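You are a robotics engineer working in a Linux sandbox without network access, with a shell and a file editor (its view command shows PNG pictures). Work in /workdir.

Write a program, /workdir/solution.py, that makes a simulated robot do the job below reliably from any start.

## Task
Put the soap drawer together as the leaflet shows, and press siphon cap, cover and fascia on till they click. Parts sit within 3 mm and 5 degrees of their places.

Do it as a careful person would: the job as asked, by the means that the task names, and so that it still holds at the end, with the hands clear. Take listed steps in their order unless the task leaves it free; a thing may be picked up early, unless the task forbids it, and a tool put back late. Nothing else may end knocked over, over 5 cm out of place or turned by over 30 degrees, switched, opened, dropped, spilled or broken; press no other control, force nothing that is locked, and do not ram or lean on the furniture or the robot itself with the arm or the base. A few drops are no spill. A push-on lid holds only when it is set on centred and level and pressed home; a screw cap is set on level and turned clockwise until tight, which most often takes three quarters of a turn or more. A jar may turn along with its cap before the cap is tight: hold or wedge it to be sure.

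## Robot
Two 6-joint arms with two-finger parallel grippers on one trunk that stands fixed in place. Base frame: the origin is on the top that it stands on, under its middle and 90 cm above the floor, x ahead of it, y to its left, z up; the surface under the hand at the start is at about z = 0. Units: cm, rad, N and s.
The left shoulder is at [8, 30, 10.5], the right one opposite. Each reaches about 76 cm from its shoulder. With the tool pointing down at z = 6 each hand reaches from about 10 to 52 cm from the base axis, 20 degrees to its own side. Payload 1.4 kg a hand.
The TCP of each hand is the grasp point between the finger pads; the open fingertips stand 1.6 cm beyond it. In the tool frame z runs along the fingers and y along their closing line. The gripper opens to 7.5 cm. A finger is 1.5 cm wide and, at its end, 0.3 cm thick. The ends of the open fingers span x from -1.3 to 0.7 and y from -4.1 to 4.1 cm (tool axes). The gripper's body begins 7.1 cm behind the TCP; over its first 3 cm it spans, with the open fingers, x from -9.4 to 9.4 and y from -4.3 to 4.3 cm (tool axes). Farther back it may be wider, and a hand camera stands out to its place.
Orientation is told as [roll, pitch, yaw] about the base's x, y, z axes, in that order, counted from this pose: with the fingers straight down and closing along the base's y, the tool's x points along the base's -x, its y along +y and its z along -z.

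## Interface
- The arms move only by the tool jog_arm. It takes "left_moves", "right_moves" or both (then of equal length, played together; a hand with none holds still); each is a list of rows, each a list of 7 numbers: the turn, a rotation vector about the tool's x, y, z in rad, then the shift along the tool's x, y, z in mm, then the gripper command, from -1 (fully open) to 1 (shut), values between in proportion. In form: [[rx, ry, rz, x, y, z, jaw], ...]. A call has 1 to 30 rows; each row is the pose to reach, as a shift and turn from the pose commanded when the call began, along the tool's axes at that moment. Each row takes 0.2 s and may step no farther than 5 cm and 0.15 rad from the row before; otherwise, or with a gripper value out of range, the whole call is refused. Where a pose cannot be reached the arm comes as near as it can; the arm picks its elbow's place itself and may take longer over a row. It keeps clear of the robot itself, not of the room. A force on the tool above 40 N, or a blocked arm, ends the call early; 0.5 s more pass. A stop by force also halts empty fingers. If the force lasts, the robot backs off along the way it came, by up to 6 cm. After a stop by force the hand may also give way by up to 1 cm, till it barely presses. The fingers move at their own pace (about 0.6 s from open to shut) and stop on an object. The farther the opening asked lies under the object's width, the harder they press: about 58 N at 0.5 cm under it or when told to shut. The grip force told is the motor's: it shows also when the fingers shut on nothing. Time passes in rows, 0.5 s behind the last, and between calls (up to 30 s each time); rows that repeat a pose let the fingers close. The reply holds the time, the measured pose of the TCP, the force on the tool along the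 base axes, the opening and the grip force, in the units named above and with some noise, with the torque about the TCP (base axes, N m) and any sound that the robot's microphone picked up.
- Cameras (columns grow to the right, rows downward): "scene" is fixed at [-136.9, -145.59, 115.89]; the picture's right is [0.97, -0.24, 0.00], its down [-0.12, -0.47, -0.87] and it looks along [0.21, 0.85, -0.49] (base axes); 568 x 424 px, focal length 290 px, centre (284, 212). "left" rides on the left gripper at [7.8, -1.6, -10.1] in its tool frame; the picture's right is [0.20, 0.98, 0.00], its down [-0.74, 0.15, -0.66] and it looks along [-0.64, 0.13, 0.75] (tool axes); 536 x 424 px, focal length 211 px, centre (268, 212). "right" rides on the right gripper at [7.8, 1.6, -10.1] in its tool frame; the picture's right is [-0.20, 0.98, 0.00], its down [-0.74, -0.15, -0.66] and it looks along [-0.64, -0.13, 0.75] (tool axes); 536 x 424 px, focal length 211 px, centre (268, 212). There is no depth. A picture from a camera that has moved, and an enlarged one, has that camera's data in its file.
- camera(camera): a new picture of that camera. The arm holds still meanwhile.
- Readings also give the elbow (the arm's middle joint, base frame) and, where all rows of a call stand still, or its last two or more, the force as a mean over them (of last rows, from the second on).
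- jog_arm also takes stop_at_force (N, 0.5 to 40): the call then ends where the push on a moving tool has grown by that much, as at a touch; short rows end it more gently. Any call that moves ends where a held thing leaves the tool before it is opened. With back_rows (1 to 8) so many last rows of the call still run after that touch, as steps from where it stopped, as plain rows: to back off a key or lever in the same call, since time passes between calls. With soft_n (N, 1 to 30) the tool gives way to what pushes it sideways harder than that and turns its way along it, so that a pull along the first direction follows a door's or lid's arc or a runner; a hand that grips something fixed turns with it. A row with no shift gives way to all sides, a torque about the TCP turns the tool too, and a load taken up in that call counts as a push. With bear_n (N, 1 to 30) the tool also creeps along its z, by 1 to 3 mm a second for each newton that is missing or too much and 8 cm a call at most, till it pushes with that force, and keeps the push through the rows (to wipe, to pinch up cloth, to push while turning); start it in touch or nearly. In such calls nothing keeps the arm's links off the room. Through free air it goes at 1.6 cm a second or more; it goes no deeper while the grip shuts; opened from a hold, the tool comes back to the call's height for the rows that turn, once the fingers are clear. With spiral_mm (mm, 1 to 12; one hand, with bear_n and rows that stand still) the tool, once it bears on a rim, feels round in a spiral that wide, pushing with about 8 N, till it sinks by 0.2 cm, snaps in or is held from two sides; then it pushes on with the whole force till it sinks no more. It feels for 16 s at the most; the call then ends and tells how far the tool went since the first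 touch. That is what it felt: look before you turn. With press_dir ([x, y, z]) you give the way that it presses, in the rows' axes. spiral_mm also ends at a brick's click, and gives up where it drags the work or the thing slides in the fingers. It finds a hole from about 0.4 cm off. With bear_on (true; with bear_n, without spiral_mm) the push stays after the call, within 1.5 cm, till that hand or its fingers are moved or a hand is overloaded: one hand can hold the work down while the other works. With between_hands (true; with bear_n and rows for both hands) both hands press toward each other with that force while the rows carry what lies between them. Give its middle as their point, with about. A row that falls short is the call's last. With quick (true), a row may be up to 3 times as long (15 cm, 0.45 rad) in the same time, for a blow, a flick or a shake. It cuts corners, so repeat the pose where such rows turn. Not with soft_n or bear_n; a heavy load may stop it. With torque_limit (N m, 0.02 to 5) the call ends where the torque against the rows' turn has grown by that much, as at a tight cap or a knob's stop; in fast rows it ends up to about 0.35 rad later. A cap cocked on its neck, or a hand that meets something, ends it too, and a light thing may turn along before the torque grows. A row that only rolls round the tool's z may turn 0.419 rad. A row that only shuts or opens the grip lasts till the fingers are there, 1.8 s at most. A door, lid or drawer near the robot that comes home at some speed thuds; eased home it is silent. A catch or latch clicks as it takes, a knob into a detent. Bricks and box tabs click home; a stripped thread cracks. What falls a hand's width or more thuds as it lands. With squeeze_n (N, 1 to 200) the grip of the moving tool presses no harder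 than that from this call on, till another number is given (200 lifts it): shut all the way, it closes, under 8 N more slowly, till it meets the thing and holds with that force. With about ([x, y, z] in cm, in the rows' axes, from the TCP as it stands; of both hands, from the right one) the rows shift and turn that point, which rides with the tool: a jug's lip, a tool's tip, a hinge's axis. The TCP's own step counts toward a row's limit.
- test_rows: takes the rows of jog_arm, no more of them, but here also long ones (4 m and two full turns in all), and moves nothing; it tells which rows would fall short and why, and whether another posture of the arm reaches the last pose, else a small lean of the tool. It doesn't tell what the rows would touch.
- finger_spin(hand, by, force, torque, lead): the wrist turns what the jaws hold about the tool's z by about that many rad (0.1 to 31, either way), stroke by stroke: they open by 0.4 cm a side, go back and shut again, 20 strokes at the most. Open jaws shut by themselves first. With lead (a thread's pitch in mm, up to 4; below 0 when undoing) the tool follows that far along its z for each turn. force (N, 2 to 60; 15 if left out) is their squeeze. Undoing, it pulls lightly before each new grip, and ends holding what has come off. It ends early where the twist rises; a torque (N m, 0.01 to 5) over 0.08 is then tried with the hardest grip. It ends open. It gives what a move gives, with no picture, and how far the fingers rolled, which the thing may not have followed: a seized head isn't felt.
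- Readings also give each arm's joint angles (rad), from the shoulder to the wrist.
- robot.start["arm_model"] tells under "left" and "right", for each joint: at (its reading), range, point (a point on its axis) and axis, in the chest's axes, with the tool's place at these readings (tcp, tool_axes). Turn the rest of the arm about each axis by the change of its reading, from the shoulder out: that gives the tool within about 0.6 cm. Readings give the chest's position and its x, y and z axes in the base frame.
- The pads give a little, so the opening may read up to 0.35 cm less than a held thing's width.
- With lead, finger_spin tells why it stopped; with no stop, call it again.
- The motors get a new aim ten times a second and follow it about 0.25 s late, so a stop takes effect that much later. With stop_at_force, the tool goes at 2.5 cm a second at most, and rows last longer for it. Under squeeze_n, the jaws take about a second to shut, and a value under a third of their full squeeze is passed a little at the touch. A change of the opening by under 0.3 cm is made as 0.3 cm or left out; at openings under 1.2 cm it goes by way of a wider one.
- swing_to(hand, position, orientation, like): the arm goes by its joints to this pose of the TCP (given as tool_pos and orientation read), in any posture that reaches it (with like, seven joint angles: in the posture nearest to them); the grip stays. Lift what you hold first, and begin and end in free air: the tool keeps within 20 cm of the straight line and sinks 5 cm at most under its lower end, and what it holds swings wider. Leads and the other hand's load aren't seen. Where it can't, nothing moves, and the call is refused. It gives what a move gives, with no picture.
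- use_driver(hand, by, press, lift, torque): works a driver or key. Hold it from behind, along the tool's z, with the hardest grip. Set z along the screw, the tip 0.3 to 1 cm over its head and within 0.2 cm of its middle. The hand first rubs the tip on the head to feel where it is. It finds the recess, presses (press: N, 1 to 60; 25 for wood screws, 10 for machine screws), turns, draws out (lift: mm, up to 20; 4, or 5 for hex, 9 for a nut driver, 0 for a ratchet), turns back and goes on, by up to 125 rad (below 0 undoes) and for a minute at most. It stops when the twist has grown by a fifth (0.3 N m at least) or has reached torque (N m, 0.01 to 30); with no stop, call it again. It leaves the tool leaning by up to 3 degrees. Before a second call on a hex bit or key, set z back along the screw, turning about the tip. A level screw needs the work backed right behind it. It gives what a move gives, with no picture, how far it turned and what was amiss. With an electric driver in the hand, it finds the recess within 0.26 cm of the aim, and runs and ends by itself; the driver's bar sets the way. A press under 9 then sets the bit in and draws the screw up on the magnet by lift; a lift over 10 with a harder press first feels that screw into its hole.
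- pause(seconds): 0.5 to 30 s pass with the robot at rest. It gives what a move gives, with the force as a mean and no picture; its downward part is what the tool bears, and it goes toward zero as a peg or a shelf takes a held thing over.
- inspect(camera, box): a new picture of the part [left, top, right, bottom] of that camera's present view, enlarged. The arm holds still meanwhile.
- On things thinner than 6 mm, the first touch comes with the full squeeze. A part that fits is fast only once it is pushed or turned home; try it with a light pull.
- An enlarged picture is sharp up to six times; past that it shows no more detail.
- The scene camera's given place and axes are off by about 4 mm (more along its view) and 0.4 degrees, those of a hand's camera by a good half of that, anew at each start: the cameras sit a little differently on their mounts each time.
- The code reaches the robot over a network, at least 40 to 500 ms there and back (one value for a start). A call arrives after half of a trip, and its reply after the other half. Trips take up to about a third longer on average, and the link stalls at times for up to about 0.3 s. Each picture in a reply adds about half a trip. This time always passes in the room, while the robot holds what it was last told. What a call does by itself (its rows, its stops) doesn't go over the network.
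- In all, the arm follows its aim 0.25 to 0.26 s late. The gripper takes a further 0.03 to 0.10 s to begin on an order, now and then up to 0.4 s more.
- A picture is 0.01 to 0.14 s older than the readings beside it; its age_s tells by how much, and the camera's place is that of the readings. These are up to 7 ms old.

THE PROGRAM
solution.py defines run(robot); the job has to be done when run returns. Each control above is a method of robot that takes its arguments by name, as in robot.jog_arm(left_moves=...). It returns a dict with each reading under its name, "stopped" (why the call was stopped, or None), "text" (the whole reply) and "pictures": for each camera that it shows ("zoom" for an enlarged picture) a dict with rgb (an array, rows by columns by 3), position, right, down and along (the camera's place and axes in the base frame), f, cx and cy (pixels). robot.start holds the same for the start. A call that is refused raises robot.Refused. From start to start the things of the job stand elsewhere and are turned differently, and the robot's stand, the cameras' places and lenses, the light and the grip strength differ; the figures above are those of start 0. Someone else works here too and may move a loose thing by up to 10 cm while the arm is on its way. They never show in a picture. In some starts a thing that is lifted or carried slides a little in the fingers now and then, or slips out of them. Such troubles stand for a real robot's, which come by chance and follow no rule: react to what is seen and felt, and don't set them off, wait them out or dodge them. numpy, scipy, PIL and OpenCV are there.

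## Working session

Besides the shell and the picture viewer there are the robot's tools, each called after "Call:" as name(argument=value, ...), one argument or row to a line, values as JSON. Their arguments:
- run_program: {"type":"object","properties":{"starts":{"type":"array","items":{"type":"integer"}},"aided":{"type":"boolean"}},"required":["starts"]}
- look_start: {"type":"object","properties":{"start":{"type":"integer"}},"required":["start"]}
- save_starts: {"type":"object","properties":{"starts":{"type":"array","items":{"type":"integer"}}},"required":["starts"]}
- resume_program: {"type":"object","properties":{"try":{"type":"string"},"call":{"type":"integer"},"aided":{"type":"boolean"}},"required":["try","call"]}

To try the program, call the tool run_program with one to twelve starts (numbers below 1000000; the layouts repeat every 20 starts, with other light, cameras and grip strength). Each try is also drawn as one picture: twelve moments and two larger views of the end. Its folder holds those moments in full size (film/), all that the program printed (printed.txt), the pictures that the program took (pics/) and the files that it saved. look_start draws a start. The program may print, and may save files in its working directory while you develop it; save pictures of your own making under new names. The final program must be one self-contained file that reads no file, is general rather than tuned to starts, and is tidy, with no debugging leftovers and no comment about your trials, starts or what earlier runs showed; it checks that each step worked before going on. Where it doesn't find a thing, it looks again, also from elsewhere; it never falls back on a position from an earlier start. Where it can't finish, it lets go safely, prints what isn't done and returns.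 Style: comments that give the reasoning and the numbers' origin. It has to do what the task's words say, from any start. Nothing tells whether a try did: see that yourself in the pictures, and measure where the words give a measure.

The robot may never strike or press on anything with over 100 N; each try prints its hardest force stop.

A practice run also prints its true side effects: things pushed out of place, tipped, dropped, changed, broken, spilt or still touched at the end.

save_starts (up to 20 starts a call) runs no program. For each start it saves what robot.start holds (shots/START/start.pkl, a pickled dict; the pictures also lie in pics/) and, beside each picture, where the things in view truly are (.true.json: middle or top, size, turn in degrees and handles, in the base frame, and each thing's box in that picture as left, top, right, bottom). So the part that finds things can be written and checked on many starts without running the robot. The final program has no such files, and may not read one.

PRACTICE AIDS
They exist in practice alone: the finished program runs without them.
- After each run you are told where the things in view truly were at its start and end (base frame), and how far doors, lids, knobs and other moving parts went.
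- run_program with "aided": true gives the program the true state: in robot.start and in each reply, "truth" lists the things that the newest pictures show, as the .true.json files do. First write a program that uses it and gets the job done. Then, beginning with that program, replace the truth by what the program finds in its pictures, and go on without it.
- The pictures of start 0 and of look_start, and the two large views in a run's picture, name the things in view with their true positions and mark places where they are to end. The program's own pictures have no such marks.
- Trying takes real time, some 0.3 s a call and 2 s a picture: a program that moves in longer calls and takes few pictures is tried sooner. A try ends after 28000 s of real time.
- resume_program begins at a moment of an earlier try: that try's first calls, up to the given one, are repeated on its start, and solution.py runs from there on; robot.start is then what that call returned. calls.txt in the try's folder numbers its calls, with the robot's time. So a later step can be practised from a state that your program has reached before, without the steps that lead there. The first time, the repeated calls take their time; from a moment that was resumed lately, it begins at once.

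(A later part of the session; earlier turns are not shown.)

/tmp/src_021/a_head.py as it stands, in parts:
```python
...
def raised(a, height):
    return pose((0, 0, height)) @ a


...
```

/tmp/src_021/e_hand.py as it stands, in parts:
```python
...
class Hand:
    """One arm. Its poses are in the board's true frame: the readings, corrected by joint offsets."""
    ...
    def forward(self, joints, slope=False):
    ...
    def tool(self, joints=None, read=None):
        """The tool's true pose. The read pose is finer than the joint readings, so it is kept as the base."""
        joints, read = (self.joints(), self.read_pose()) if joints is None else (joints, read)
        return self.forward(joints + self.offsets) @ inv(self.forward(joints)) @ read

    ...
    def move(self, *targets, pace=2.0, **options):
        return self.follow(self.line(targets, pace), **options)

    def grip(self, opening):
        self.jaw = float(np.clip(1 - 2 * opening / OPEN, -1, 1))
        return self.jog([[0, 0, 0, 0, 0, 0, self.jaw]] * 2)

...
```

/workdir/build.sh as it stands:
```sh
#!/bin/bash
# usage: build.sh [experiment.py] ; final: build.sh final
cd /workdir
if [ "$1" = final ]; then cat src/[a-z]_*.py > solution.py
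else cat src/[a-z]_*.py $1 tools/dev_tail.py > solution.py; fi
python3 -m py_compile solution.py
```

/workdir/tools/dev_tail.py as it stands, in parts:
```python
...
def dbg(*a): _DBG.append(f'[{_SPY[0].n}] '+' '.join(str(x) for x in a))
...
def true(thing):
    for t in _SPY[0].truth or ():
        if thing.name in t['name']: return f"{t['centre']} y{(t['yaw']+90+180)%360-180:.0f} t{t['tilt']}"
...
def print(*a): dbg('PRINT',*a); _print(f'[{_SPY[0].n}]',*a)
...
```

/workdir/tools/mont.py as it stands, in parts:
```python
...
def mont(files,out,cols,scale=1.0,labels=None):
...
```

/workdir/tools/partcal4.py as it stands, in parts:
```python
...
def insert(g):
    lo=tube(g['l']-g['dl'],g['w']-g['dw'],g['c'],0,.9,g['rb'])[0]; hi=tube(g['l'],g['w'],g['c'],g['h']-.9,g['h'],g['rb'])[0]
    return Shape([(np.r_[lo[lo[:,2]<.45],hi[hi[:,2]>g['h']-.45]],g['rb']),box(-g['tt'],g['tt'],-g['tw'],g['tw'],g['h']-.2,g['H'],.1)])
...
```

```bash
cd /workdir && ls runs/021_start55/pics | grep png | tr '\n' ' ' | cut -c1-1500; echo; cat runs/021_start55/pics/$(ls runs/021_start55/pics | grep json | sed -n 10p); cat tools/mont.py; awk '{printf "%s:%s ", $1, substr($4,1,1)}' runs/021_start55/calls.txt
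```

```text
000_left.png 000_right.png 000_scene.png 004_zoom.png 008_left.png 009_zoom.png 012_zoom.png 013_left.png 014_zoom.png 017_zoom.png 019_zoom.png 022_zoom.png 024_zoom.png 025_zoom.png 030_right.png 031_zoom.png 034_zoom.png 036_zoom.png 039_zoom.png 041_zoom.png 045_left.png 046_zoom.png 047_zoom.png 049_zoom.png 050_zoom.png 054_right.png 055_zoom.png 056_zoom.png 061_left.png 062_zoom.png 063_zoom.png 067_zoom.png 069_zoom.png 072_zoom.png 074_zoom.png 078_zoom.png 081_zoom.png 082_left.png 084_zoom.png 085_left.png 088_zoom.png 089_left.png 091_zoom.png 092_left.png 095_zoom.png 096_left.png 098_zoom.png 099_left.png 102_zoom.png 103_left.png 107_zoom.png 108_left.png 111_zoom.png 112_left.png 114_zoom.png 115_left.png 118_zoom.png 119_left.png 123_left.png 124_zoom.png 128_left.png 130_left.png 140_zoom.png 142_zoom.png 145_zoom.png 147_zoom.png 150_zoom.png 153_zoom.png 154_right.png 156_zoom.png 157_right.png 159_zoom.png 160_right.png 162_zoom.png 163_right.png 166_zoom.png 167_right.png 169_zoom.png 170_right.png 172_zoom.png 173_right.png 178_zoom.png 179_right.png 181_zoom.png 182_right.png 186_zoom.png 187_zoom.png 191_zoom.png 193_zoom.png 202_zoom.png 205_zoom.png 207_zoom.png 209_zoom.png 212_zoom.png 216_zoom.png 217_left.png 219_zoom.png 220_left.png 222_zoom.png 223_left.png 225_zoom.png 226_left.png 228_zoom.png 229_left.png 232_zoom.png 233_left.png 235_zoom.png 236_left.png 238_zoom.png 239_left.png 243_zoom.png 244_left.png 247_zoom.png 248_left.png 250_z

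{"position": [28.43, 20.39, 24.94], "right": [0.9585, 0.2843, -0.018], "down": [0.2263, -0.7218, 0.654], "along": [0.173, -0.631, -0.7563], "f": 404.9, "cx": 267.0, "cy": 312.7, "age_s": 0.048}import sys
from PIL import Image, ImageDraw
def mont(files,out,cols,scale=1.0,labels=None):
    ims=[Image.open(f).convert('RGB') if isinstance(f,str) else f for f in files]
    w=int(max(i.width for i in ims)*scale);h=int(max(i.height for i in ims)*scale)
    rows=(len(ims)+cols-1)//cols
    M=Image.new('RGB',(w*cols,h*rows))
    for k,i in enumerate(ims):
        i=i.resize((int(i.width*scale),int(i.height*scale)),Image.LANCZOS)
        if labels: ImageDraw.Draw(i).text((3,3),str(labels[k]),fill=(255,0,255))
        M.paste(i,((k%cols)*w,(k//cols)*h))
    M.save(out)
if __name__=='__main__':
    mont(sys.argv[4:],sys.argv[1],int(sys.argv[2]),float(sys.argv[3]),[f.split('/')[-1][:-4] for f in sys.argv[4:]])
1:j 2:j 3:i 4:j 5:j 6:c 7:i 8:j 9:i 10:c 11:i 12:j 13:i 14:j 15:i 16:j 17:i 18:j 19:i 20:i 21:j 22:j 23:c 24:i 25:j 26:i 27:j 28:i 29:j 30:i 31:j 32:i 33:j 34:j 35:c 36:i 37:i 38:i 39:i 40:j 41:j 42:c 43:i 44:i 45:j 46:j 47:c 48:i 49:i 50:j 51:j 52:i 53:j 54:i 55:j 56:i 57:j 58:i 59:j 60:j 61:i 62:j 63:i 64:c 65:j 66:i 67:c 68:j 69:i 70:c 71:j 72:i 73:c 74:j 75:i 76:c 77:j 78:i 79:c 80:j 81:i 82:c 83:j 84:j 85:j 86:i 87:c 88:j 89:i 90:c 91:j 92:i 93:c 94:j 95:i 96:c 97:j 98:j 99:j 100:c 101:i 102:j 103:j 104:c 105:j 106:c 107:j 108:j 109:j 110:j 111:j 112:j 113:j 114:i 115:j 116:i 117:j 118:i 119:j 120:i 121:j 122:j 123:i 124:j 125:i 126:c 127:j 128:i 129:c 130:j 131:i 132:c 133:j 134:i 135:c 136:j 137:i 138:c 139:j 140:i 141:c 142:j 143:i 144:c 145:j 146:j 147:j 148:i 149:c 150:j 151:i 152:c 153:j 154:j 155:j 156:i 157:i 158:j 159:j 160:i 161:j 162:i 163:j 164:j 165:j 166:j 167:j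 168:j 169:j 170:i 171:j 172:i 173:j 174:i 175:j 176:i 177:j 178:j 179:i 180:j 181:j 182:i 183:c 184:j 185:i 186:c 187:j 188:i 189:c 190:j 191:i 192:c 193:j 194:i 195:c 196:j 197:i 198:c 199:j 200:i 201:c 202:j 203:i 204:c 205:j 206:j 207:j 208:i 209:c 210:j 211:i 212:c 213:j 214:i 215:c 216:j 217:i 218:c 219:j 220:i 221:c 222:j 223:j 224:j 225:i 226:i 227:j 228:j 229:j 230:i 231:j 232:i 233:j 234:i 235:j 236:i 237:j 238:j 239:i 240:j 241:i 242:c 243:j 244:i 245:c 246:j 247:i 248:c 249:j 250:i 251:c 252:j 253:j 254:j 255:i 256:c 257:j 258:i 259:c 260:j 261:i 262:c 263:j 264:i 265:c 266:j 267:i 268:c 269:j 270:j 271:j 272:i 273:i 274:j 275:j 276:j 277:i 278:j 279:i 280:j 281:i 282:j 283:i 284:j 285:j 286:i 287:j 288:i 289:j 290:j 291:j 292:j 293:j 294:j 295:j 296:i 297:j 298:i 299:j 300:i 301:j 302:i 303:j 304:j 305:i 306:j 307:j 308:i 309:c 310:j 311:i 312:c 313:j 314:i 315:c 316:j 317:i 318:c 319:j 320:i 321:c 322:j 323:j 324:j 325:i 326:c 327:j 328:i 329:c 330:j 331:i 332:c 333:j 334:i 335:c 336:j 337:j 338:i 339:c 340:j 341:i 342:c 343:j 344:i 345:c 346:j 347:i 348:c 349:j 350:i 351:c 352:j 353:i 354:c 355:j 356:j 357:j 358:i 359:c 360:j 361:i 362:c 363:j 364:i 365:c 366:j 367:i 368:c 369:j 370:j 371:i 372:c 373:j 374:i 375:c 376:j 377:i 378:c 379:j 380:i 381:c 382:j 383:i 384:c 385:j 386:j 387:j 388:i 389:c 390:j 391:i 392:c 393:j 394:i 395:c 396:j 397:i 398:c 399:j 400:j 401:i 402:j 403:j 404:j 405:j 406:j 407:j 408:j 409:i 410:j 411:i 412:j 413:i 414:j 415:i 416:j 417:j 418:i 419:j 420:i 421:c 422:j 423:i 424:c 425:j 426:i 427:c 428:j 429:i 430:c 431:j 432:i 433:c 434:j 435:i 436:c 437:j 438:j 439:j 440:i 441:c 442:j 443:i 444:c 445:j 446:i 447:c 448:j 449:i 450:c 451:j 452:j 453:j 454:i 455:i 456:j 457:j 458:i 459:j 460:i 461:j 462:j 463:j 464:j 465:j 
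```

```bash
cd /workdir && cat > tools/full.py <<'E'
"""full.py RUN cols scale lo hi [kind]: montage of a run's own pictures (turned upright)"""
import sys,glob; sys.path.insert(0,'/workdir/tools')
from mont import mont
from PIL import Image
run,cols,sc,lo,hi=sys.argv[1],int(sys.argv[2]),float(sys.argv[3]),int(sys.argv[4]),int(sys.argv[5])
kinds=sys.argv[6:] or ['left','right']
fs=[f for f in sorted(glob.glob(f'/workdir/runs/{run}/pics/*.png')) if lo<=int(f.split('/')[-1][:3])<=hi and f[:-4].split('_')[-1] in kinds]
mont([Image.open(f).convert('RGB').rotate(180) for f in fs],'/workdir/view/a.png',cols,sc,[f.split('/')[-1][:-4] for f in fs]); print(len(fs))
E
python3 tools/full.py 021_start55 6 0.45 0 160; ls runs/021_start55/pics | grep -E "(left|right).png" | tr '\n' ' '
```

```text
25
000_left.png 000_right.png 008_left.png 013_left.png 030_right.png 045_left.png 054_right.png 061_left.png 082_left.png 085_left.png 089_left.png 092_left.png 096_left.png 099_left.png 103_left.png 108_left.png 112_left.png 115_left.png 119_left.png 123_left.png 128_left.png 130_left.png 154_right.png 157_right.png 160_right.png 163_right.png 167_right.png 170_right.png 173_right.png 179_right.png 182_right.png 217_left.png 220_left.png 223_left.png 226_left.png 229_left.png 233_left.png 236_left.png 239_left.png 244_left.png 248_left.png 251_left.png 254_left.png 257_left.png 280_right.png 284_right.png 287_right.png 290_right.png 295_right.png 298_right.png 302_right.png 305_right.png 308_right.png 352_left.png 355_left.png 358_left.png 362_left.png 365_left.png 370_left.png 373_left.png 376_left.png 379_left.png 384_left.png 387_left.png 390_left.png 393_left.png 396_left.png 399_left.png 404_left.png 408_left.png 411_left.png 414_left.png 418_left.png 421_left.png 424_left.png 427_left.png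 431_left.png 436_left.png 439_left.png 442_left.png 445_left.png 469_left.png 473_left.png 476_left.png 479_left.png 482_left.png 485_left.png 490_left.png 493_left.png 496_left.png 499_left.png 
```

View /workdir/view/a.png

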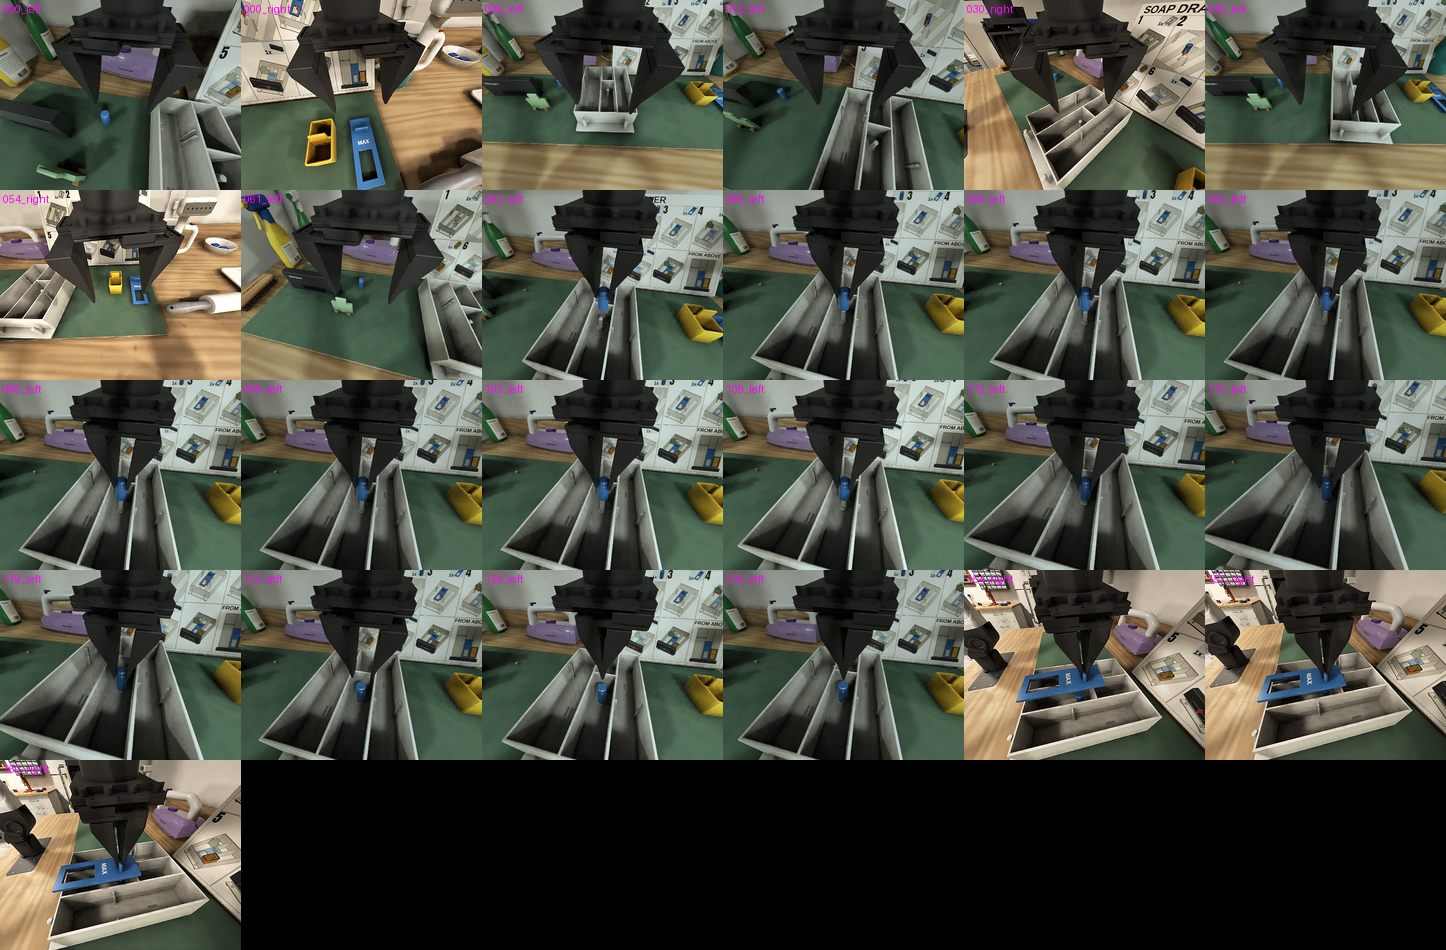

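```bash
cd /workdir && python3 tools/full.py 021_start55 7 0.42 340 520
```

```text
38
```

View /workdir/view/a.png

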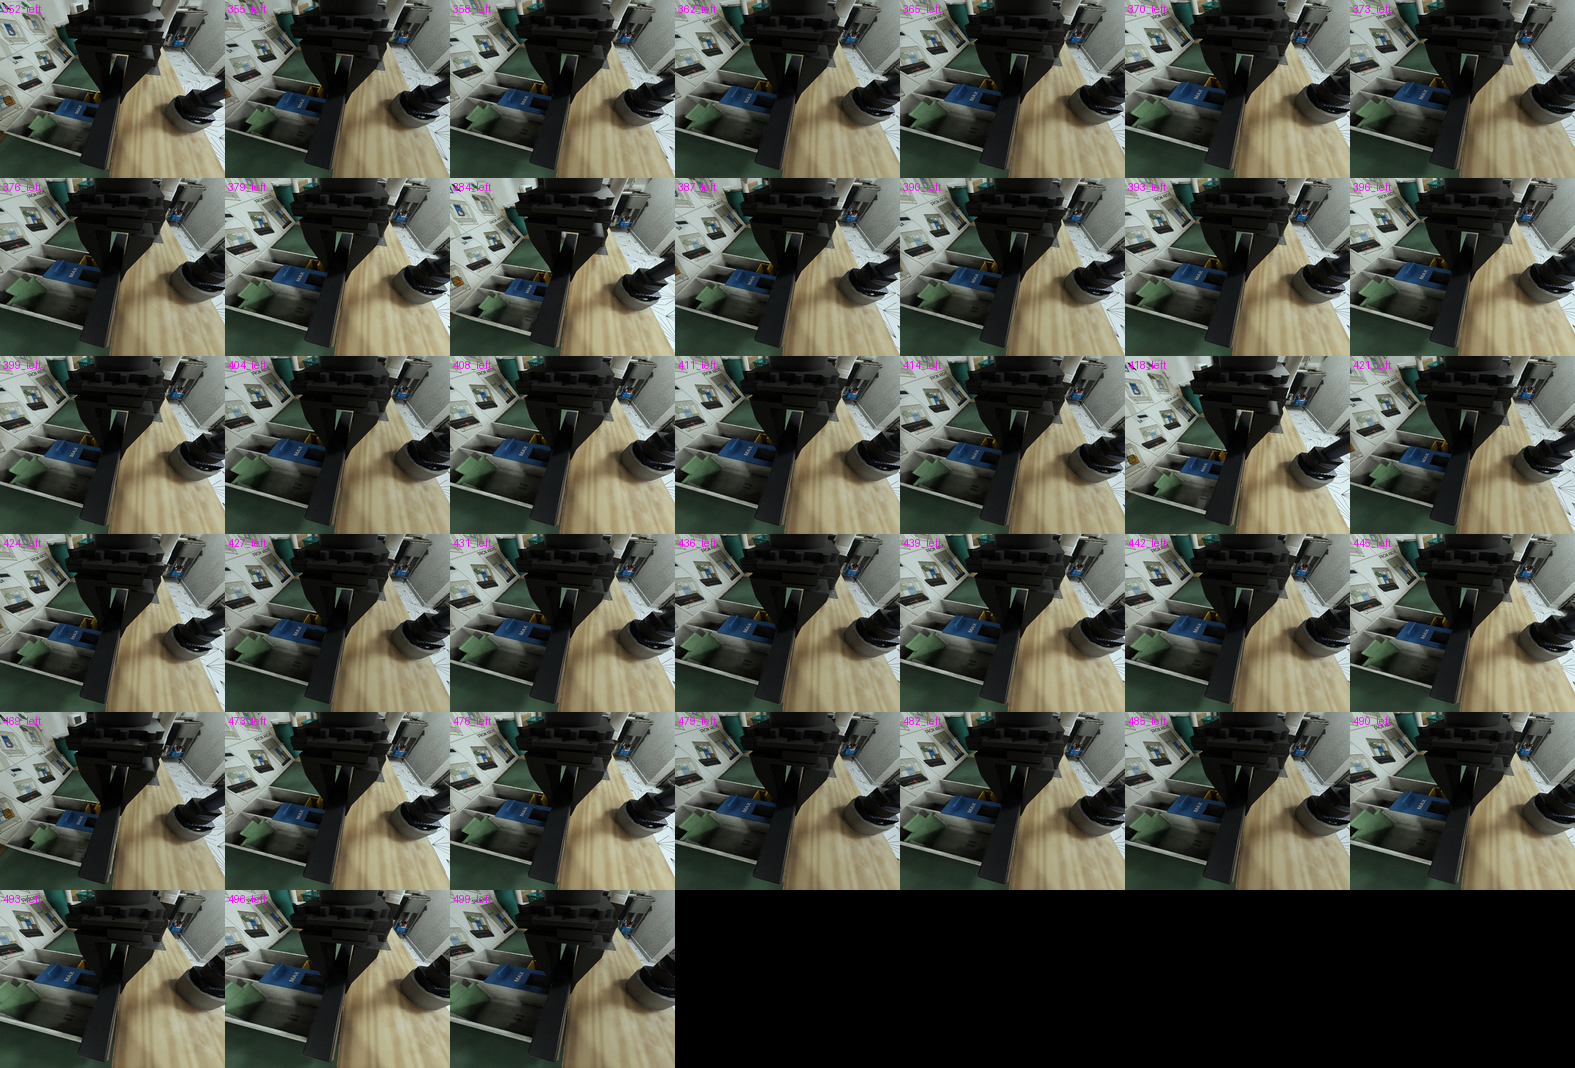

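```bash
cd /workdir && python3 tools/full.py 021_start59 6 0.5 0 125
```

```text
19
```

View /workdir/view/a.png

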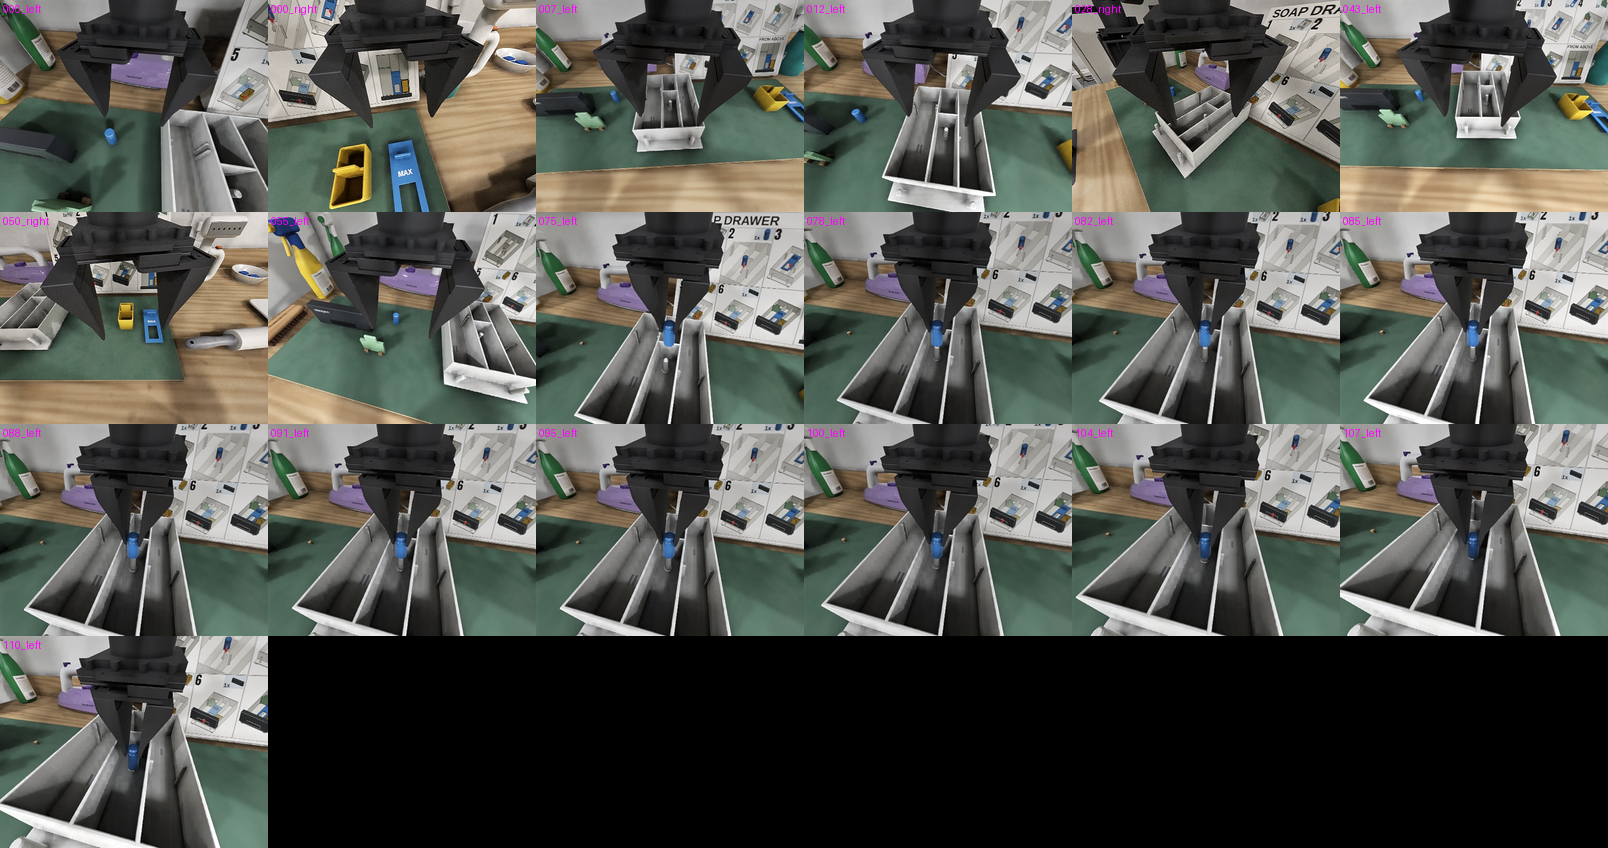

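```bash
cd /workdir && ls runs | cut -c1-3 | uniq -c | tr '\n' ' '; echo; grep -H "Mishap\|Stopped\|Not done" runs/01[4-9]*/printed.txt runs/02*/printed.txt | sed 's/runs\///; s/\/printed.txt//' | cut -c1-130 | tail -60; grep -H -A1 -B3 "left the tool" runs/017*/dbg.txt | cut -c1-260 | head -40
```

```text
      1 002       1 003       1 004       2 005       1 006       1 007       1 008       1 009       1 010       1 011       3 012       4 013       3 014       8 015      12 016      10 017      10 018      12 019      12 020      10 021       2 022 
017_start3:[169] Mishap: the softener cover did not click.
017_start3:[177] Mishap: the softener cover did not click.
017_start3:[185] Mishap: the softener cover did not click.
017_start3:[193] Mishap: the softener cover did not click.
017_start3:[193] Stopped: the softener cover can't be fitted.
017_start3:[194] Not done: softener cover, liquid gate, bleach insert, drawer fascia.
017_start5:[213] Mishap: the liquid gate is not seen in its place.
017_start5:[256] Mishap: the liquid gate is nowhere to be seen.
017_start5:[300] Mishap: the liquid gate is nowhere to be seen.
017_start7:[289] Mishap: the drawer fascia slipped out of the left hand.
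017_start9:[98] Mishap: the softener cover is not where it was.
017_start9:[111] Mishap: the softener cover slipped out of the right hand.
017_start9:[126] Mishap: the softener cover did not click.
017_start9:[134] Mishap: the softener cover did not click.
017_start9:[142] Mishap: the softener cover did not click.
017_start9:[153] Mishap: the softener cover did not click.
017_start9:[161] Mishap: the softener cover did not click.
017_start9:[169] Mishap: the softener cover did not click.
017_start9:[180] Mishap: the softener cover did not click.
017_start9:[188] Mishap: the softener cover did not click.
017_start9:[196] Mishap: the softener cover did not click.
017_start9:[196] Stopped: the softener cover can't be fitted.
017_start9:[197] Not done: softener cover, liquid gate, bleach insert, drawer fascia.
018_start20:[120] Mishap: the softener cover is not where it was.
018_start21:[222] Mishap: the bleach insert is not where it was.
018_start23:[235] Mishap: the bleach insert is not where it was.
018_start29:[115] Mishap: the softener cover is not where it was.
018_start30:[128] Mishap: the softener cover is not where it was.
019_start33:[102] Mishap: the softener cover is not where it was.
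019_start34:[55] Mishap: the siphon cap is not where it was.
019_start34:[74] Mishap: the siphon cap is not where it was.
019_start34:[93] Mishap: the siphon cap is not where it was.
019_start34:[112] Mishap: the siphon cap is not where it was.
019_start34:[131] Mishap: the siphon cap is not where it was.
019_start34:[150] Mishap: the siphon cap is not where it was.
019_start34:[161] Stopped: the siphon cap can't be fitted.
019_start34:[162] Not done: siphon cap, softener cover, liquid gate, bleach insert, drawer fascia.
019_start37:[352] Mishap: the tub is not to be seen.
019_start37:[362] Mishap: no grasp takes the drawer fascia to its place.
019_start37:[362] Mishap: no grasp takes the drawer fascia to its place.
019_start37:[362] Mishap: no grasp takes the drawer fascia to its place.
019_start37:[362] Mishap: no grasp takes the drawer fascia to its place.
019_start37:[362] Mishap: no grasp takes the drawer fascia to its place.
019_start37:[362] Mishap: no grasp takes the drawer fascia to its place.
019_start37:[362] Mishap: no grasp takes the drawer fascia to its place.
019_start37:[362] Mishap: no grasp takes the drawer fascia to its place.
019_start37:[362] Mishap: no grasp takes the drawer fascia to its place.
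019_start37:[362] Mishap: no grasp takes the drawer fascia to its place.
019_start37:[362] Stopped: the drawer fascia can't be fitted.
019_start37:[363] Not done: drawer fascia.
020_start34:[94] Mishap: the softener cover is not where it was.
020_start37:[225] Mishap: the liquid gate is not seen in its place.
020_start38:[107] Mishap: the softener cover is not where it was.
020_start41:[114] Mishap: the softener cover is not where it was.
020_start41:[313] Mishap: the drawer fascia is not where it was.
020_start46:[95] Mishap: the softener cover is not where it was.
020_start47:[104] Mishap: the softener cover is not where it was.
021_start55:Mishap: the drawer fascia does not go in.
021_start57:Mishap: the softener cover is not where it was.
021_start58:Mishap: the softener cover is not where it was.
runs/017_start26/dbg.txt-[117]     fit softener cover [117] f=410 slack 0.7 share 0.90 n 325 moved mm [ 0.22 -0.28  2.24] deg [-0.53  0.34 -0.15]
runs/017_start26/dbg.txt-[120]     fit softener cover [120] f=414 slack 0.3 share 0.90 n 336 moved mm [1.18 0.1  0.29] deg [-0.38  0.39 -0.02]
runs/017_start26/dbg.txt-[120] GRIP softener cover 0.4 held vs plan [ 0.11 -0.07 -0.03 -0.01  0.01 -0.  ] [24.8, -21.6, 4.2] y-2 t0
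runs/017_start26/dbg.txt:[121]   ! jog_arm {} stopped in row 30 (right hand): the held thing left the tool; the commanded pose is now the measured one
runs/017_start26/dbg.txt-[121] PRINT Mishap: the softener cover slipped out of the right hand.
--
runs/017_start3/dbg.txt-[105]     fit softener cover [105] f=401 slack 0.7 share 0.89 n 311 moved mm [ 0.13  0.01 -2.01] deg [-0.51  0.78 -0.16]
runs/017_start3/dbg.txt-[108]     fit softener cover [108] f=420 slack 0.3 share 0.89 n 332 moved mm [ 1.34 -0.2   0.16] deg [-0.35  0.2   0.09]
runs/017_start3/dbg.txt-[108] GRIP softener cover 0.42 held vs plan [ 0.13  0.07  0.14 -0.    0.    0.  ] [29.0, -21.5, 4.2] y0 t0
runs/017_start3/dbg.txt:[109]   ! jog_arm {} stopped in row 21 (right hand): the held thing left the tool; the commanded pose is now the measured one
runs/017_start3/dbg.txt-[109] PRINT Mishap: the softener cover slipped out of the right hand.
--
runs/017_start7/dbg.txt-[288]     fit drawer fascia [288] f=280 slack 0.6 share 0.07 n 104 moved mm [-0.26  0.33  1.84] deg [ 0.27  1.38 -0.08]
runs/017_start7/dbg.txt-[288] SLID drawer fascia [-0.07 -0.03 -1.83  0.02  0.01  0.  ] true [36.3, 47.4, 4.6] y0 t1 est [37.14 47.68  4.74]
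runs/017_start7/dbg.txt-[288] GRIP drawer fascia 2.16 held vs plan [-0.11 -0.01 -1.57  0.02  0.01  0.  ] [36.3, 47.4, 4.6] y0 t1
runs/017_start7/dbg.txt:[289]   ! jog_arm {} stopped in row 5 (left hand): the held thing left the tool; the commanded pose is now the measured one
runs/017_start7/dbg.txt-[289] PRINT Mishap: the drawer fascia slipped out of the left hand.
--
runs/017_start9/dbg.txt-[107]     fit softener cover [107] f=403 slack 0.7 share 0.90 n 317 moved mm [-0.17  0.49 -0.43] deg [-0.02 -0.01  0.11]
runs/017_start9/dbg.txt-[110]     fit softener cover [110] f=416 slack 0.3 share 0.90 n 337 moved mm [ 1.36 -0.75 -0.37] deg [ 0.13 -0.11  0.06]
runs/017_start9/dbg.txt-[110] GRIP softener cover 0.38 held vs plan [ 0.14  0.03 -0.12  0.   -0.    0.  ] [28.5, -20.5, 3.9] y0 t0
runs/017_start9/dbg.txt:[111]   ! jog_arm {} stopped in row 20 (right hand): the held thing left the tool; the commanded pose is now the measured one
runs/017_start9/dbg.txt-[111] PRINT Mishap: the softener cover slipped out of the right hand.
```

```bash
cd /workdir && cat > tools/drop.py <<'E'

# ======== experiment: open the fingers once in mid-carry ========
_DROP={'softener cover','bleach insert','drawer fascia'}
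_RNG=np.random.default_rng()
_follow0=Hand.follow
def _follow(self,steps,**o):
    if self.part and self.part.name in _DROP and len(steps)>10:
        z=[(self.forward(s+self.offsets)@self.held)[2,3] for s in steps]
        low=[k for k in range(2,len(z)-3) if max(z[:k+1])<4.2]
        if low:
            k=int(_RNG.choice(low)); part=self.part; _DROP.discard(part.name)
            _follow0(self,steps[:k]); dbg('DROP',part.name,'row',k,'of',len(steps),true(part))
            self.part=None; self.grip(part.width+1.0); self.move(raised(self.tool(),2.0)); self.part=part
            self.grip(0)
    return _follow0(self,steps,**o)
Hand.follow=_follow
E
./build.sh tools/drop.py
```

```text
(no output)
```

Call:
run_program(
  starts=[3,9,26,7],
  aided=true,
)

```text
start 3: the program ran to its end; ended at 565 s after 407 calls; force stops 0; side effects: none; picture: runs/023_start3/film.png
truly, at the start (base frame, cm): soap drawer tub middle [28.5, 16.9, 4.1], turned -90.0 degrees; liquid gate middle [24.6, 36.9, 4.3], turned -90.0 degrees; bleach insert middle [30.8, -14.1, 4.2], turned -90.0 degrees; siphon cap middle [34.7, 34.0, 2.9], turned -90.0 degrees; softener cover middle [28.8, -21.6, 2.2], turned -90.0 degrees; drawer fascia middle [30.6, 48.4, 4.6], turned -90.0 degrees; steamer switch middle [50.0, -30.7, 5.6], turned to -0.0 degrees (shut 0.0, open 50.0); steamer lid middle [50.0, -36.7, 15.5], turned to -0.0 degrees (shut 0.0, open 95.0); garment steamer middle [47.2, -40.4, 11.8], turned -90.0 degrees; leaflet middle [54.0, -7.8, 13.7], turned -90.0 degrees; clothes brush middle [26.0, 66.0, 1.8], turned -176.0 degrees; starch trigger middle [40.4, 65.4, 18.1], turned to -0.0 degrees (shut 0.0, open 20.0); starch spray bottle middle [43.9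, 66.0, 11.6], turned -170.0 degrees; lint roller middle [22.0, -40.0, 2.6], turned -85.0 degrees; green project board middle [28.7, 16.9, 1.1], turned -90.0 degrees; garment steamer cord middle [63.1, -43.5, 3.8]
truly, at the end (base frame, cm): soap drawer tub middle [31.0, 21.9, 4.1], turned -89.0 degrees; liquid gate middle [36.2, 26.4, 5.6], turned -89.0 degrees; bleach insert middle [26.2, 16.8, 5.5], turned -89.0 degrees; softener cover middle [28.2, 21.2, 8.0], turned -89.0 degrees; drawer fascia middle [21.0, 21.8, 5.9], turned -89.0 degrees; lint roller middle [22.0, -40.0, 2.6], turned -85.0 degrees; starch trigger middle [40.4, 65.4, 18.1], turned to -0.0 degrees (shut 0.0, open 20.0); clothes brush middle [26.0, 66.0, 1.8], turned -176.0 degrees; garment steamer middle [47.2, -40.4, 11.8], turned -90.0 degrees; steamer lid middle [50.0, -36.7, 15.5], turned to -0.0 degrees (shut 0.0, open 95.0); starch spray bottle middle [43.9, 66.0, 11.6], turned -170.0 degrees; steamer switch middle [50.0, -30.7, 5.6], turned to -0.0 degrees (shut 0.0, open 50.0); green project board middle [28.7, 16.9, 1.1], turned -90.0 degrees; leaflet middle [54.0, -7.8, 13.7], turned -90.0 degrees; iron middle [57.5, 35.0, 7.6], turned -90.0 degrees; stain remover spray bottle middle [59.9, 66.0, 11.6], turned -160.0 degrees
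truly, parts that move: steamer switch turns from 0 (shut) to 50 (open) degrees: -0 at the start, -0 to -0 on the way, -0 at the end; steamer lid turns from 0 (shut) to 95 (open) degrees: -0 at the start, -0 to -0 on the way, -0 at the end; starch trigger turns from 0 (shut) to 20 (open) degrees: -0 at the start, -0 to -0 on the way, -0 at the end; iron heat dial turns from 0 (shut) to 270 (open) degrees: 0 at the start, 0 to 0 on the way, 0 at the end; steam button slides from 0 (shut) to 3 (open) mm: -0 at the start, -0 to -0 on the way, -0 at the end; stain remover trigger turns from 0 (shut) to 20 (open) degrees: -0 at the start, -0 to -0 on the way, -0 at the end
[240] Mishap: the bleach insert slipped out of the right hand.
[334] Mishap: the drawer fascia slipped out of the left hand.
[407] The drawer is together; cap, cover and fascia have clicked.
{'slid': 3, 'lower': 5, 'stage': 2}

start 9: the program ran to its end; ended at 445 s after 387 calls; force stops 0; side effects: none; picture: runs/023_start9/film.png
truly, at the start (base frame, cm): soap drawer tub middle [32.5, 17.0, 4.1], turned -89.0 degrees; liquid gate middle [28.4, 36.9, 4.3], turned -89.0 degrees; bleach insert middle [35.3, -13.9, 4.2], turned -89.0 degrees; siphon cap middle [38.4, 34.1, 2.9], turned -89.0 degrees; softener cover middle [33.4, -21.5, 2.2], turned -89.0 degrees; drawer fascia middle [34.2, 48.5, 4.6], turned -89.0 degrees; green project board middle [32.7, 17.0, 1.1], turned -89.0 degrees; steamer switch middle [55.0, -30.7, 5.6], turned to -0.0 degrees (shut 0.0, open 50.0); garment steamer middle [52.2, -40.4, 11.8], turned -90.0 degrees; steamer lid middle [55.0, -36.7, 15.5], turned to -0.0 degrees (shut 0.0, open 95.0); iron heat dial middle [62.5, 33.5, 7.9],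 turned to 0.0 degrees (shut 0.0, open 270.0); leaflet middle [59.0, -7.8, 13.7], turned -90.0 degrees; iron middle [62.5, 35.0, 7.6], turned -90.0 degrees; lint roller middle [27.0, -40.0, 2.6], turned -85.0 degrees; steam button middle [55.0, -45.2, 15.2], slid to -0.0 (shut 0.0, open 0.3); starch spray bottle middle [48.9, 66.0, 11.6], turned -170.0 degrees
truly, at the end (base frame, cm): soap drawer tub middle [32.6, 17.0, 4.1], turned -89.0 degrees; liquid gate middle [37.6, 21.5, 5.6], turned -89.0 degrees; bleach insert middle [27.7, 11.9, 5.5], turned -89.0 degrees; softener cover middle [29.8, 16.3, 8.0], turned -89.0 degrees; drawer fascia middle [22.5, 16.8, 5.9], turned -89.0 degrees; lint roller middle [27.0, -40.0, 2.6], turned -85.0 degrees; clothes brush middle [31.0, 66.0, 1.8], turned -176.0 degrees; garment steamer middle [52.2, -40.4, 11.8], turned -90.0 degrees; green project board middle [32.7, 17.0, 1.1], turned -89.0 degrees; kitchen scale middle [33.0, -66.0, 0.9], turned -90.0 degrees; iron middle [62.5, 35.0, 7.6], turned -90.0 degrees; leaflet middle [59.0, -7.8, 13.7], turned -90.0 degrees
truly, parts that move: steamer switch turns from 0 (shut) to 50 (open) degrees: -0 at the start, -0 to -0 on the way, -0 at the end; steamer lid turns from 0 (shut) to 95 (open) degrees: -0 at the start, -0 to -0 on the way, -0 at the end; iron heat dial turns from 0 (shut) to 270 (open) degrees: 0 at the start, 0 to 0 on the way, 0 at the end; steam button slides from 0 (shut) to 3 (open) mm: -0 at the start, -0 to -0 on the way, -0 at the end; stain remover trigger turns from 0 (shut) to 20 (open) degrees: -0 at the start, -0 to -0 on the way, -0 at the end; starch trigger turns from 0 (shut) to 20 (open) degrees: -0 at the start, -0 to -0 on the way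, -0 at the end
[120] Mishap: the softener cover slipped out of the right hand.
[242] Mishap: the bleach insert slipped out of the right hand.
[311] Mishap: the drawer fascia slipped out of the left hand.
[387] The drawer is together; cap, cover and fascia have clicked.
{'slid': 2, 'lower': 5, 'stage': 0}

start 26: the program ran to its end; ended at 437 s after 401 calls; force stops 0; side effects: none; picture: runs/023_start26/film.png
truly, at the start (base frame, cm): soap drawer tub middle [33.1, 16.5, 4.1], turned -91.0 degrees; liquid gate middle [29.8, 36.6, 4.3], turned -91.0 degrees; bleach insert middle [34.5, -14.5, 4.2], turned -91.0 degrees; siphon cap middle [39.7, 33.4, 2.9], turned -91.0 degrees; softener cover middle [32.3, -22.0, 2.2], turned -91.0 degrees; drawer fascia middle [36.0, 48.0, 4.6], turned -91.0 degrees; green project board middle [33.3, 16.5, 1.1], turned -91.0 degrees; steamer switch middle [55.0, -30.7, 5.6], turned to -0.0 degrees (shut 0.0, open 50.0); garment steamer middle [52.2, -40.4, 11.8], turned -90.0 degrees; steamer lid middle [55.0, -36.7, 15.5], turned to -0.0 degrees (shut 0.0, open 95.0); iron heat dial middle [62.5, 33.5, 7.9], turned to 0.0 degrees (shut 0.0, open 270.0); leaflet middle [59.0, -7.8, 13.7], turned -90.0 degrees; iron middle [62.5, 35.0, 7.6], turned -90.0 degrees; lint roller middle [27.0, -40.0, 2.6], turned -85.0 degrees; steam button middle [55.0, -45.2, 15.2], slid to -0.0 (shut 0.0, open 0.3); garment steamer cord middle [68.1, -43.5, 3.8]
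truly, at the end (base frame, cm): soap drawer tub middle [33.1, 16.5, 4.1], turned -91.0 degrees; liquid gate middle [38.4, 20.8, 5.6], turned -91.0 degrees; bleach insert middle [28.2, 11.5, 5.5], turned -92.0 degrees; softener cover middle [30.3, 15.9, 8.0], turned -92.0 degrees; drawer fascia middle [23.1, 16.8, 5.9], turned -91.0 degrees; lint roller middle [27.0, -40.0, 2.6], turned -85.0 degrees; clothes brush middle [31.0, 66.0, 1.8], turned -176.0 degrees; garment steamer middle [52.2, -40.4, 11.8], turned -90.0 degrees; steamer lid middle [55.0, -36.7, 15.5], turned to -0.0 degrees (shut 0.0, open 95.0); green project board middle [33.3, 16.5, 1.1], turned -91.0 degrees; starch spray bottle middle [48.9, 66.0, 11.6], turned -170.0 degrees; leaflet middle [59.0, -7.8, 13.7], turned -90.0 degrees; iron middle [62.5, 35.0, 7.6], turned -90.0 degrees; kitchen scale middle [33.0, -66.0, 0.9], turned -90.0 degrees
truly, parts that move: steamer switch turns from 0 (shut) to 50 (open) degrees: -0 at the start, -0 to -0 on the way, -0 at the end; steamer lid turns from 0 (shut) to 95 (open) degrees: -0 at the start, -0 to -0 on the way, -0 at the end; iron heat dial turns from 0 (shut) to 270 (open) degrees: 0 at the start, 0 to 0 on the way, 0 at the end; steam button slides from 0 (shut) to 3 (open) mm: -0 at the start, -0 to -0 on the way, -0 at the end; stain remover trigger turns from 0 (shut) to 20 (open) degrees: -0 at the start, -0 to -0 on the way, -0 at the end; starch trigger turns from 0 (shut) to 20 (open) degrees: -0 at the start, -0 to -0 on the way, -0 at the end
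[259] Mishap: the bleach insert slipped out of the right hand.
[334] Mishap: the drawer fascia slipped out of the left hand.
[401] The drawer is together; cap, cover and fascia have clicked.
{'slid': 1, 'lower': 5, 'stage': 1}

start 7: the program ran to its end; ended at 491 s after 406 calls; force stops 0; side effects: none; picture: runs/023_start7/film.png
truly, at the start (base frame, cm): soap drawer tub middle [34.3, 16.0, 4.1], turned -90.0 degrees; liquid gate middle [30.5, 36.0, 4.3], turned -90.0 degrees; bleach insert middle [36.5, -15.0, 4.2], turned -90.0 degrees; siphon cap middle [40.5, 33.0, 2.9], turned -90.0 degrees; softener cover middle [34.5, -22.5, 2.2], turned -90.0 degrees; drawer fascia middle [36.5, 47.5, 4.6], turned -90.0 degrees; green project board middle [34.5, 16.0, 1.1], turned -90.0 degrees; steamer switch middle [55.0, -30.7, 5.6], turned to -0.0 degrees (shut 0.0, open 50.0); garment steamer middle [52.2, -40.4, 11.8], turned -90.0 degrees; steamer lid middle [55.0, -36.7, 15.5], turned to -0.0 degrees (shut 0.0, open 95.0); iron heat dial middle [62.5, 33.5, 7.9], turned to 0.0 degrees (shut 0.0, open 270.0); leaflet middle [59.0, -7.8, 13.7], turned -90.0 degrees; iron middle [62.5, 35.0, 7.6], turned -90.0 degrees; lint roller middle [27.0, -40.0, 2.6], turned -85.0 degrees; steam button middle [55.0, -45.2, 15.2], slid to -0.0 (shut 0.0, open 0.3); garment steamer cord middle [68.1, -43.5, 3.8]
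truly, at the end (base frame, cm): soap drawer tub middle [34.4, 16.0, 4.1], turned -90.0 degrees; liquid gate middle [39.6, 20.5, 5.6], turned -90.0 degrees; bleach insert middle [29.4, 10.9, 5.5], turned -90.0 degrees; softener cover middle [31.6, 15.3, 8.0], turned -90.0 degrees; drawer fascia middle [24.3, 16.0, 5.9], turned -90.0 degrees; lint roller middle [27.0, -40.0, 2.6], turned -85.0 degrees; clothes brush middle [31.0, 66.0, 1.8], turned -176.0 degrees; garment steamer middle [52.2, -40.4, 11.8], turned -90.0 degrees; steamer lid middle [55.0, -36.7, 15.5], turned to -0.0 degrees (shut 0.0, open 95.0); steamer switch middle [55.0, -30.7, 5.6], turned to -0.0 degrees (shut 0.0, open 50.0); green project board middle [34.5, 16.0, 1.1], turned -90.0 degrees; starch spray bottle middle [48.9, 66.0, 11.6], turned -170.0 degrees; leaflet middle [59.0, -7.8, 13.7], turned -90.0 degrees; kitchen scale middle [33.0, -66.0, 0.9], turned -90.0 degrees; iron middle [62.5, 35.0, 7.6], turned -90.0 degrees
truly, parts that move: steamer switch turns from 0 (shut) to 50 (open) degrees: -0 at the start, -0 to -0 on the way, -0 at the end; steamer lid turns from 0 (shut) to 95 (open) degrees: -0 at the start, -0 to -0 on the way, -0 at the end; iron heat dial turns from 0 (shut) to 270 (open) degrees: 0 at the start, 0 to 0 on the way, 0 at the end; steam button slides from 0 (shut) to 3 (open) mm: -0 at the start, -0 to -0 on the way, -0 at the end; stain remover trigger turns from 0 (shut) to 20 (open) degrees: -0 at the start, -0 to -0 on the way, -0 at the end; starch trigger turns from 0 (shut) to 20 (open) degrees: -0 at the start, -0 to -0 on the way, -0 at the end
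[115] Mishap: the softener cover is not where it was.
[134] Mishap: the softener cover slipped out of the right hand.
[333] Mishap: the drawer fascia slipped out of the left hand.
[406] The drawer is together; cap, cover and fascia have clicked.
{'slid': 0, 'lower': 5, 'stage': 1}
```

```bash
cd /workdir && sed -i "s/^_DROP=.*/_DROP={'siphon cap','liquid gate'}/" tools/drop.py && ./build.sh tools/drop.py
```

```text
(no output)
```

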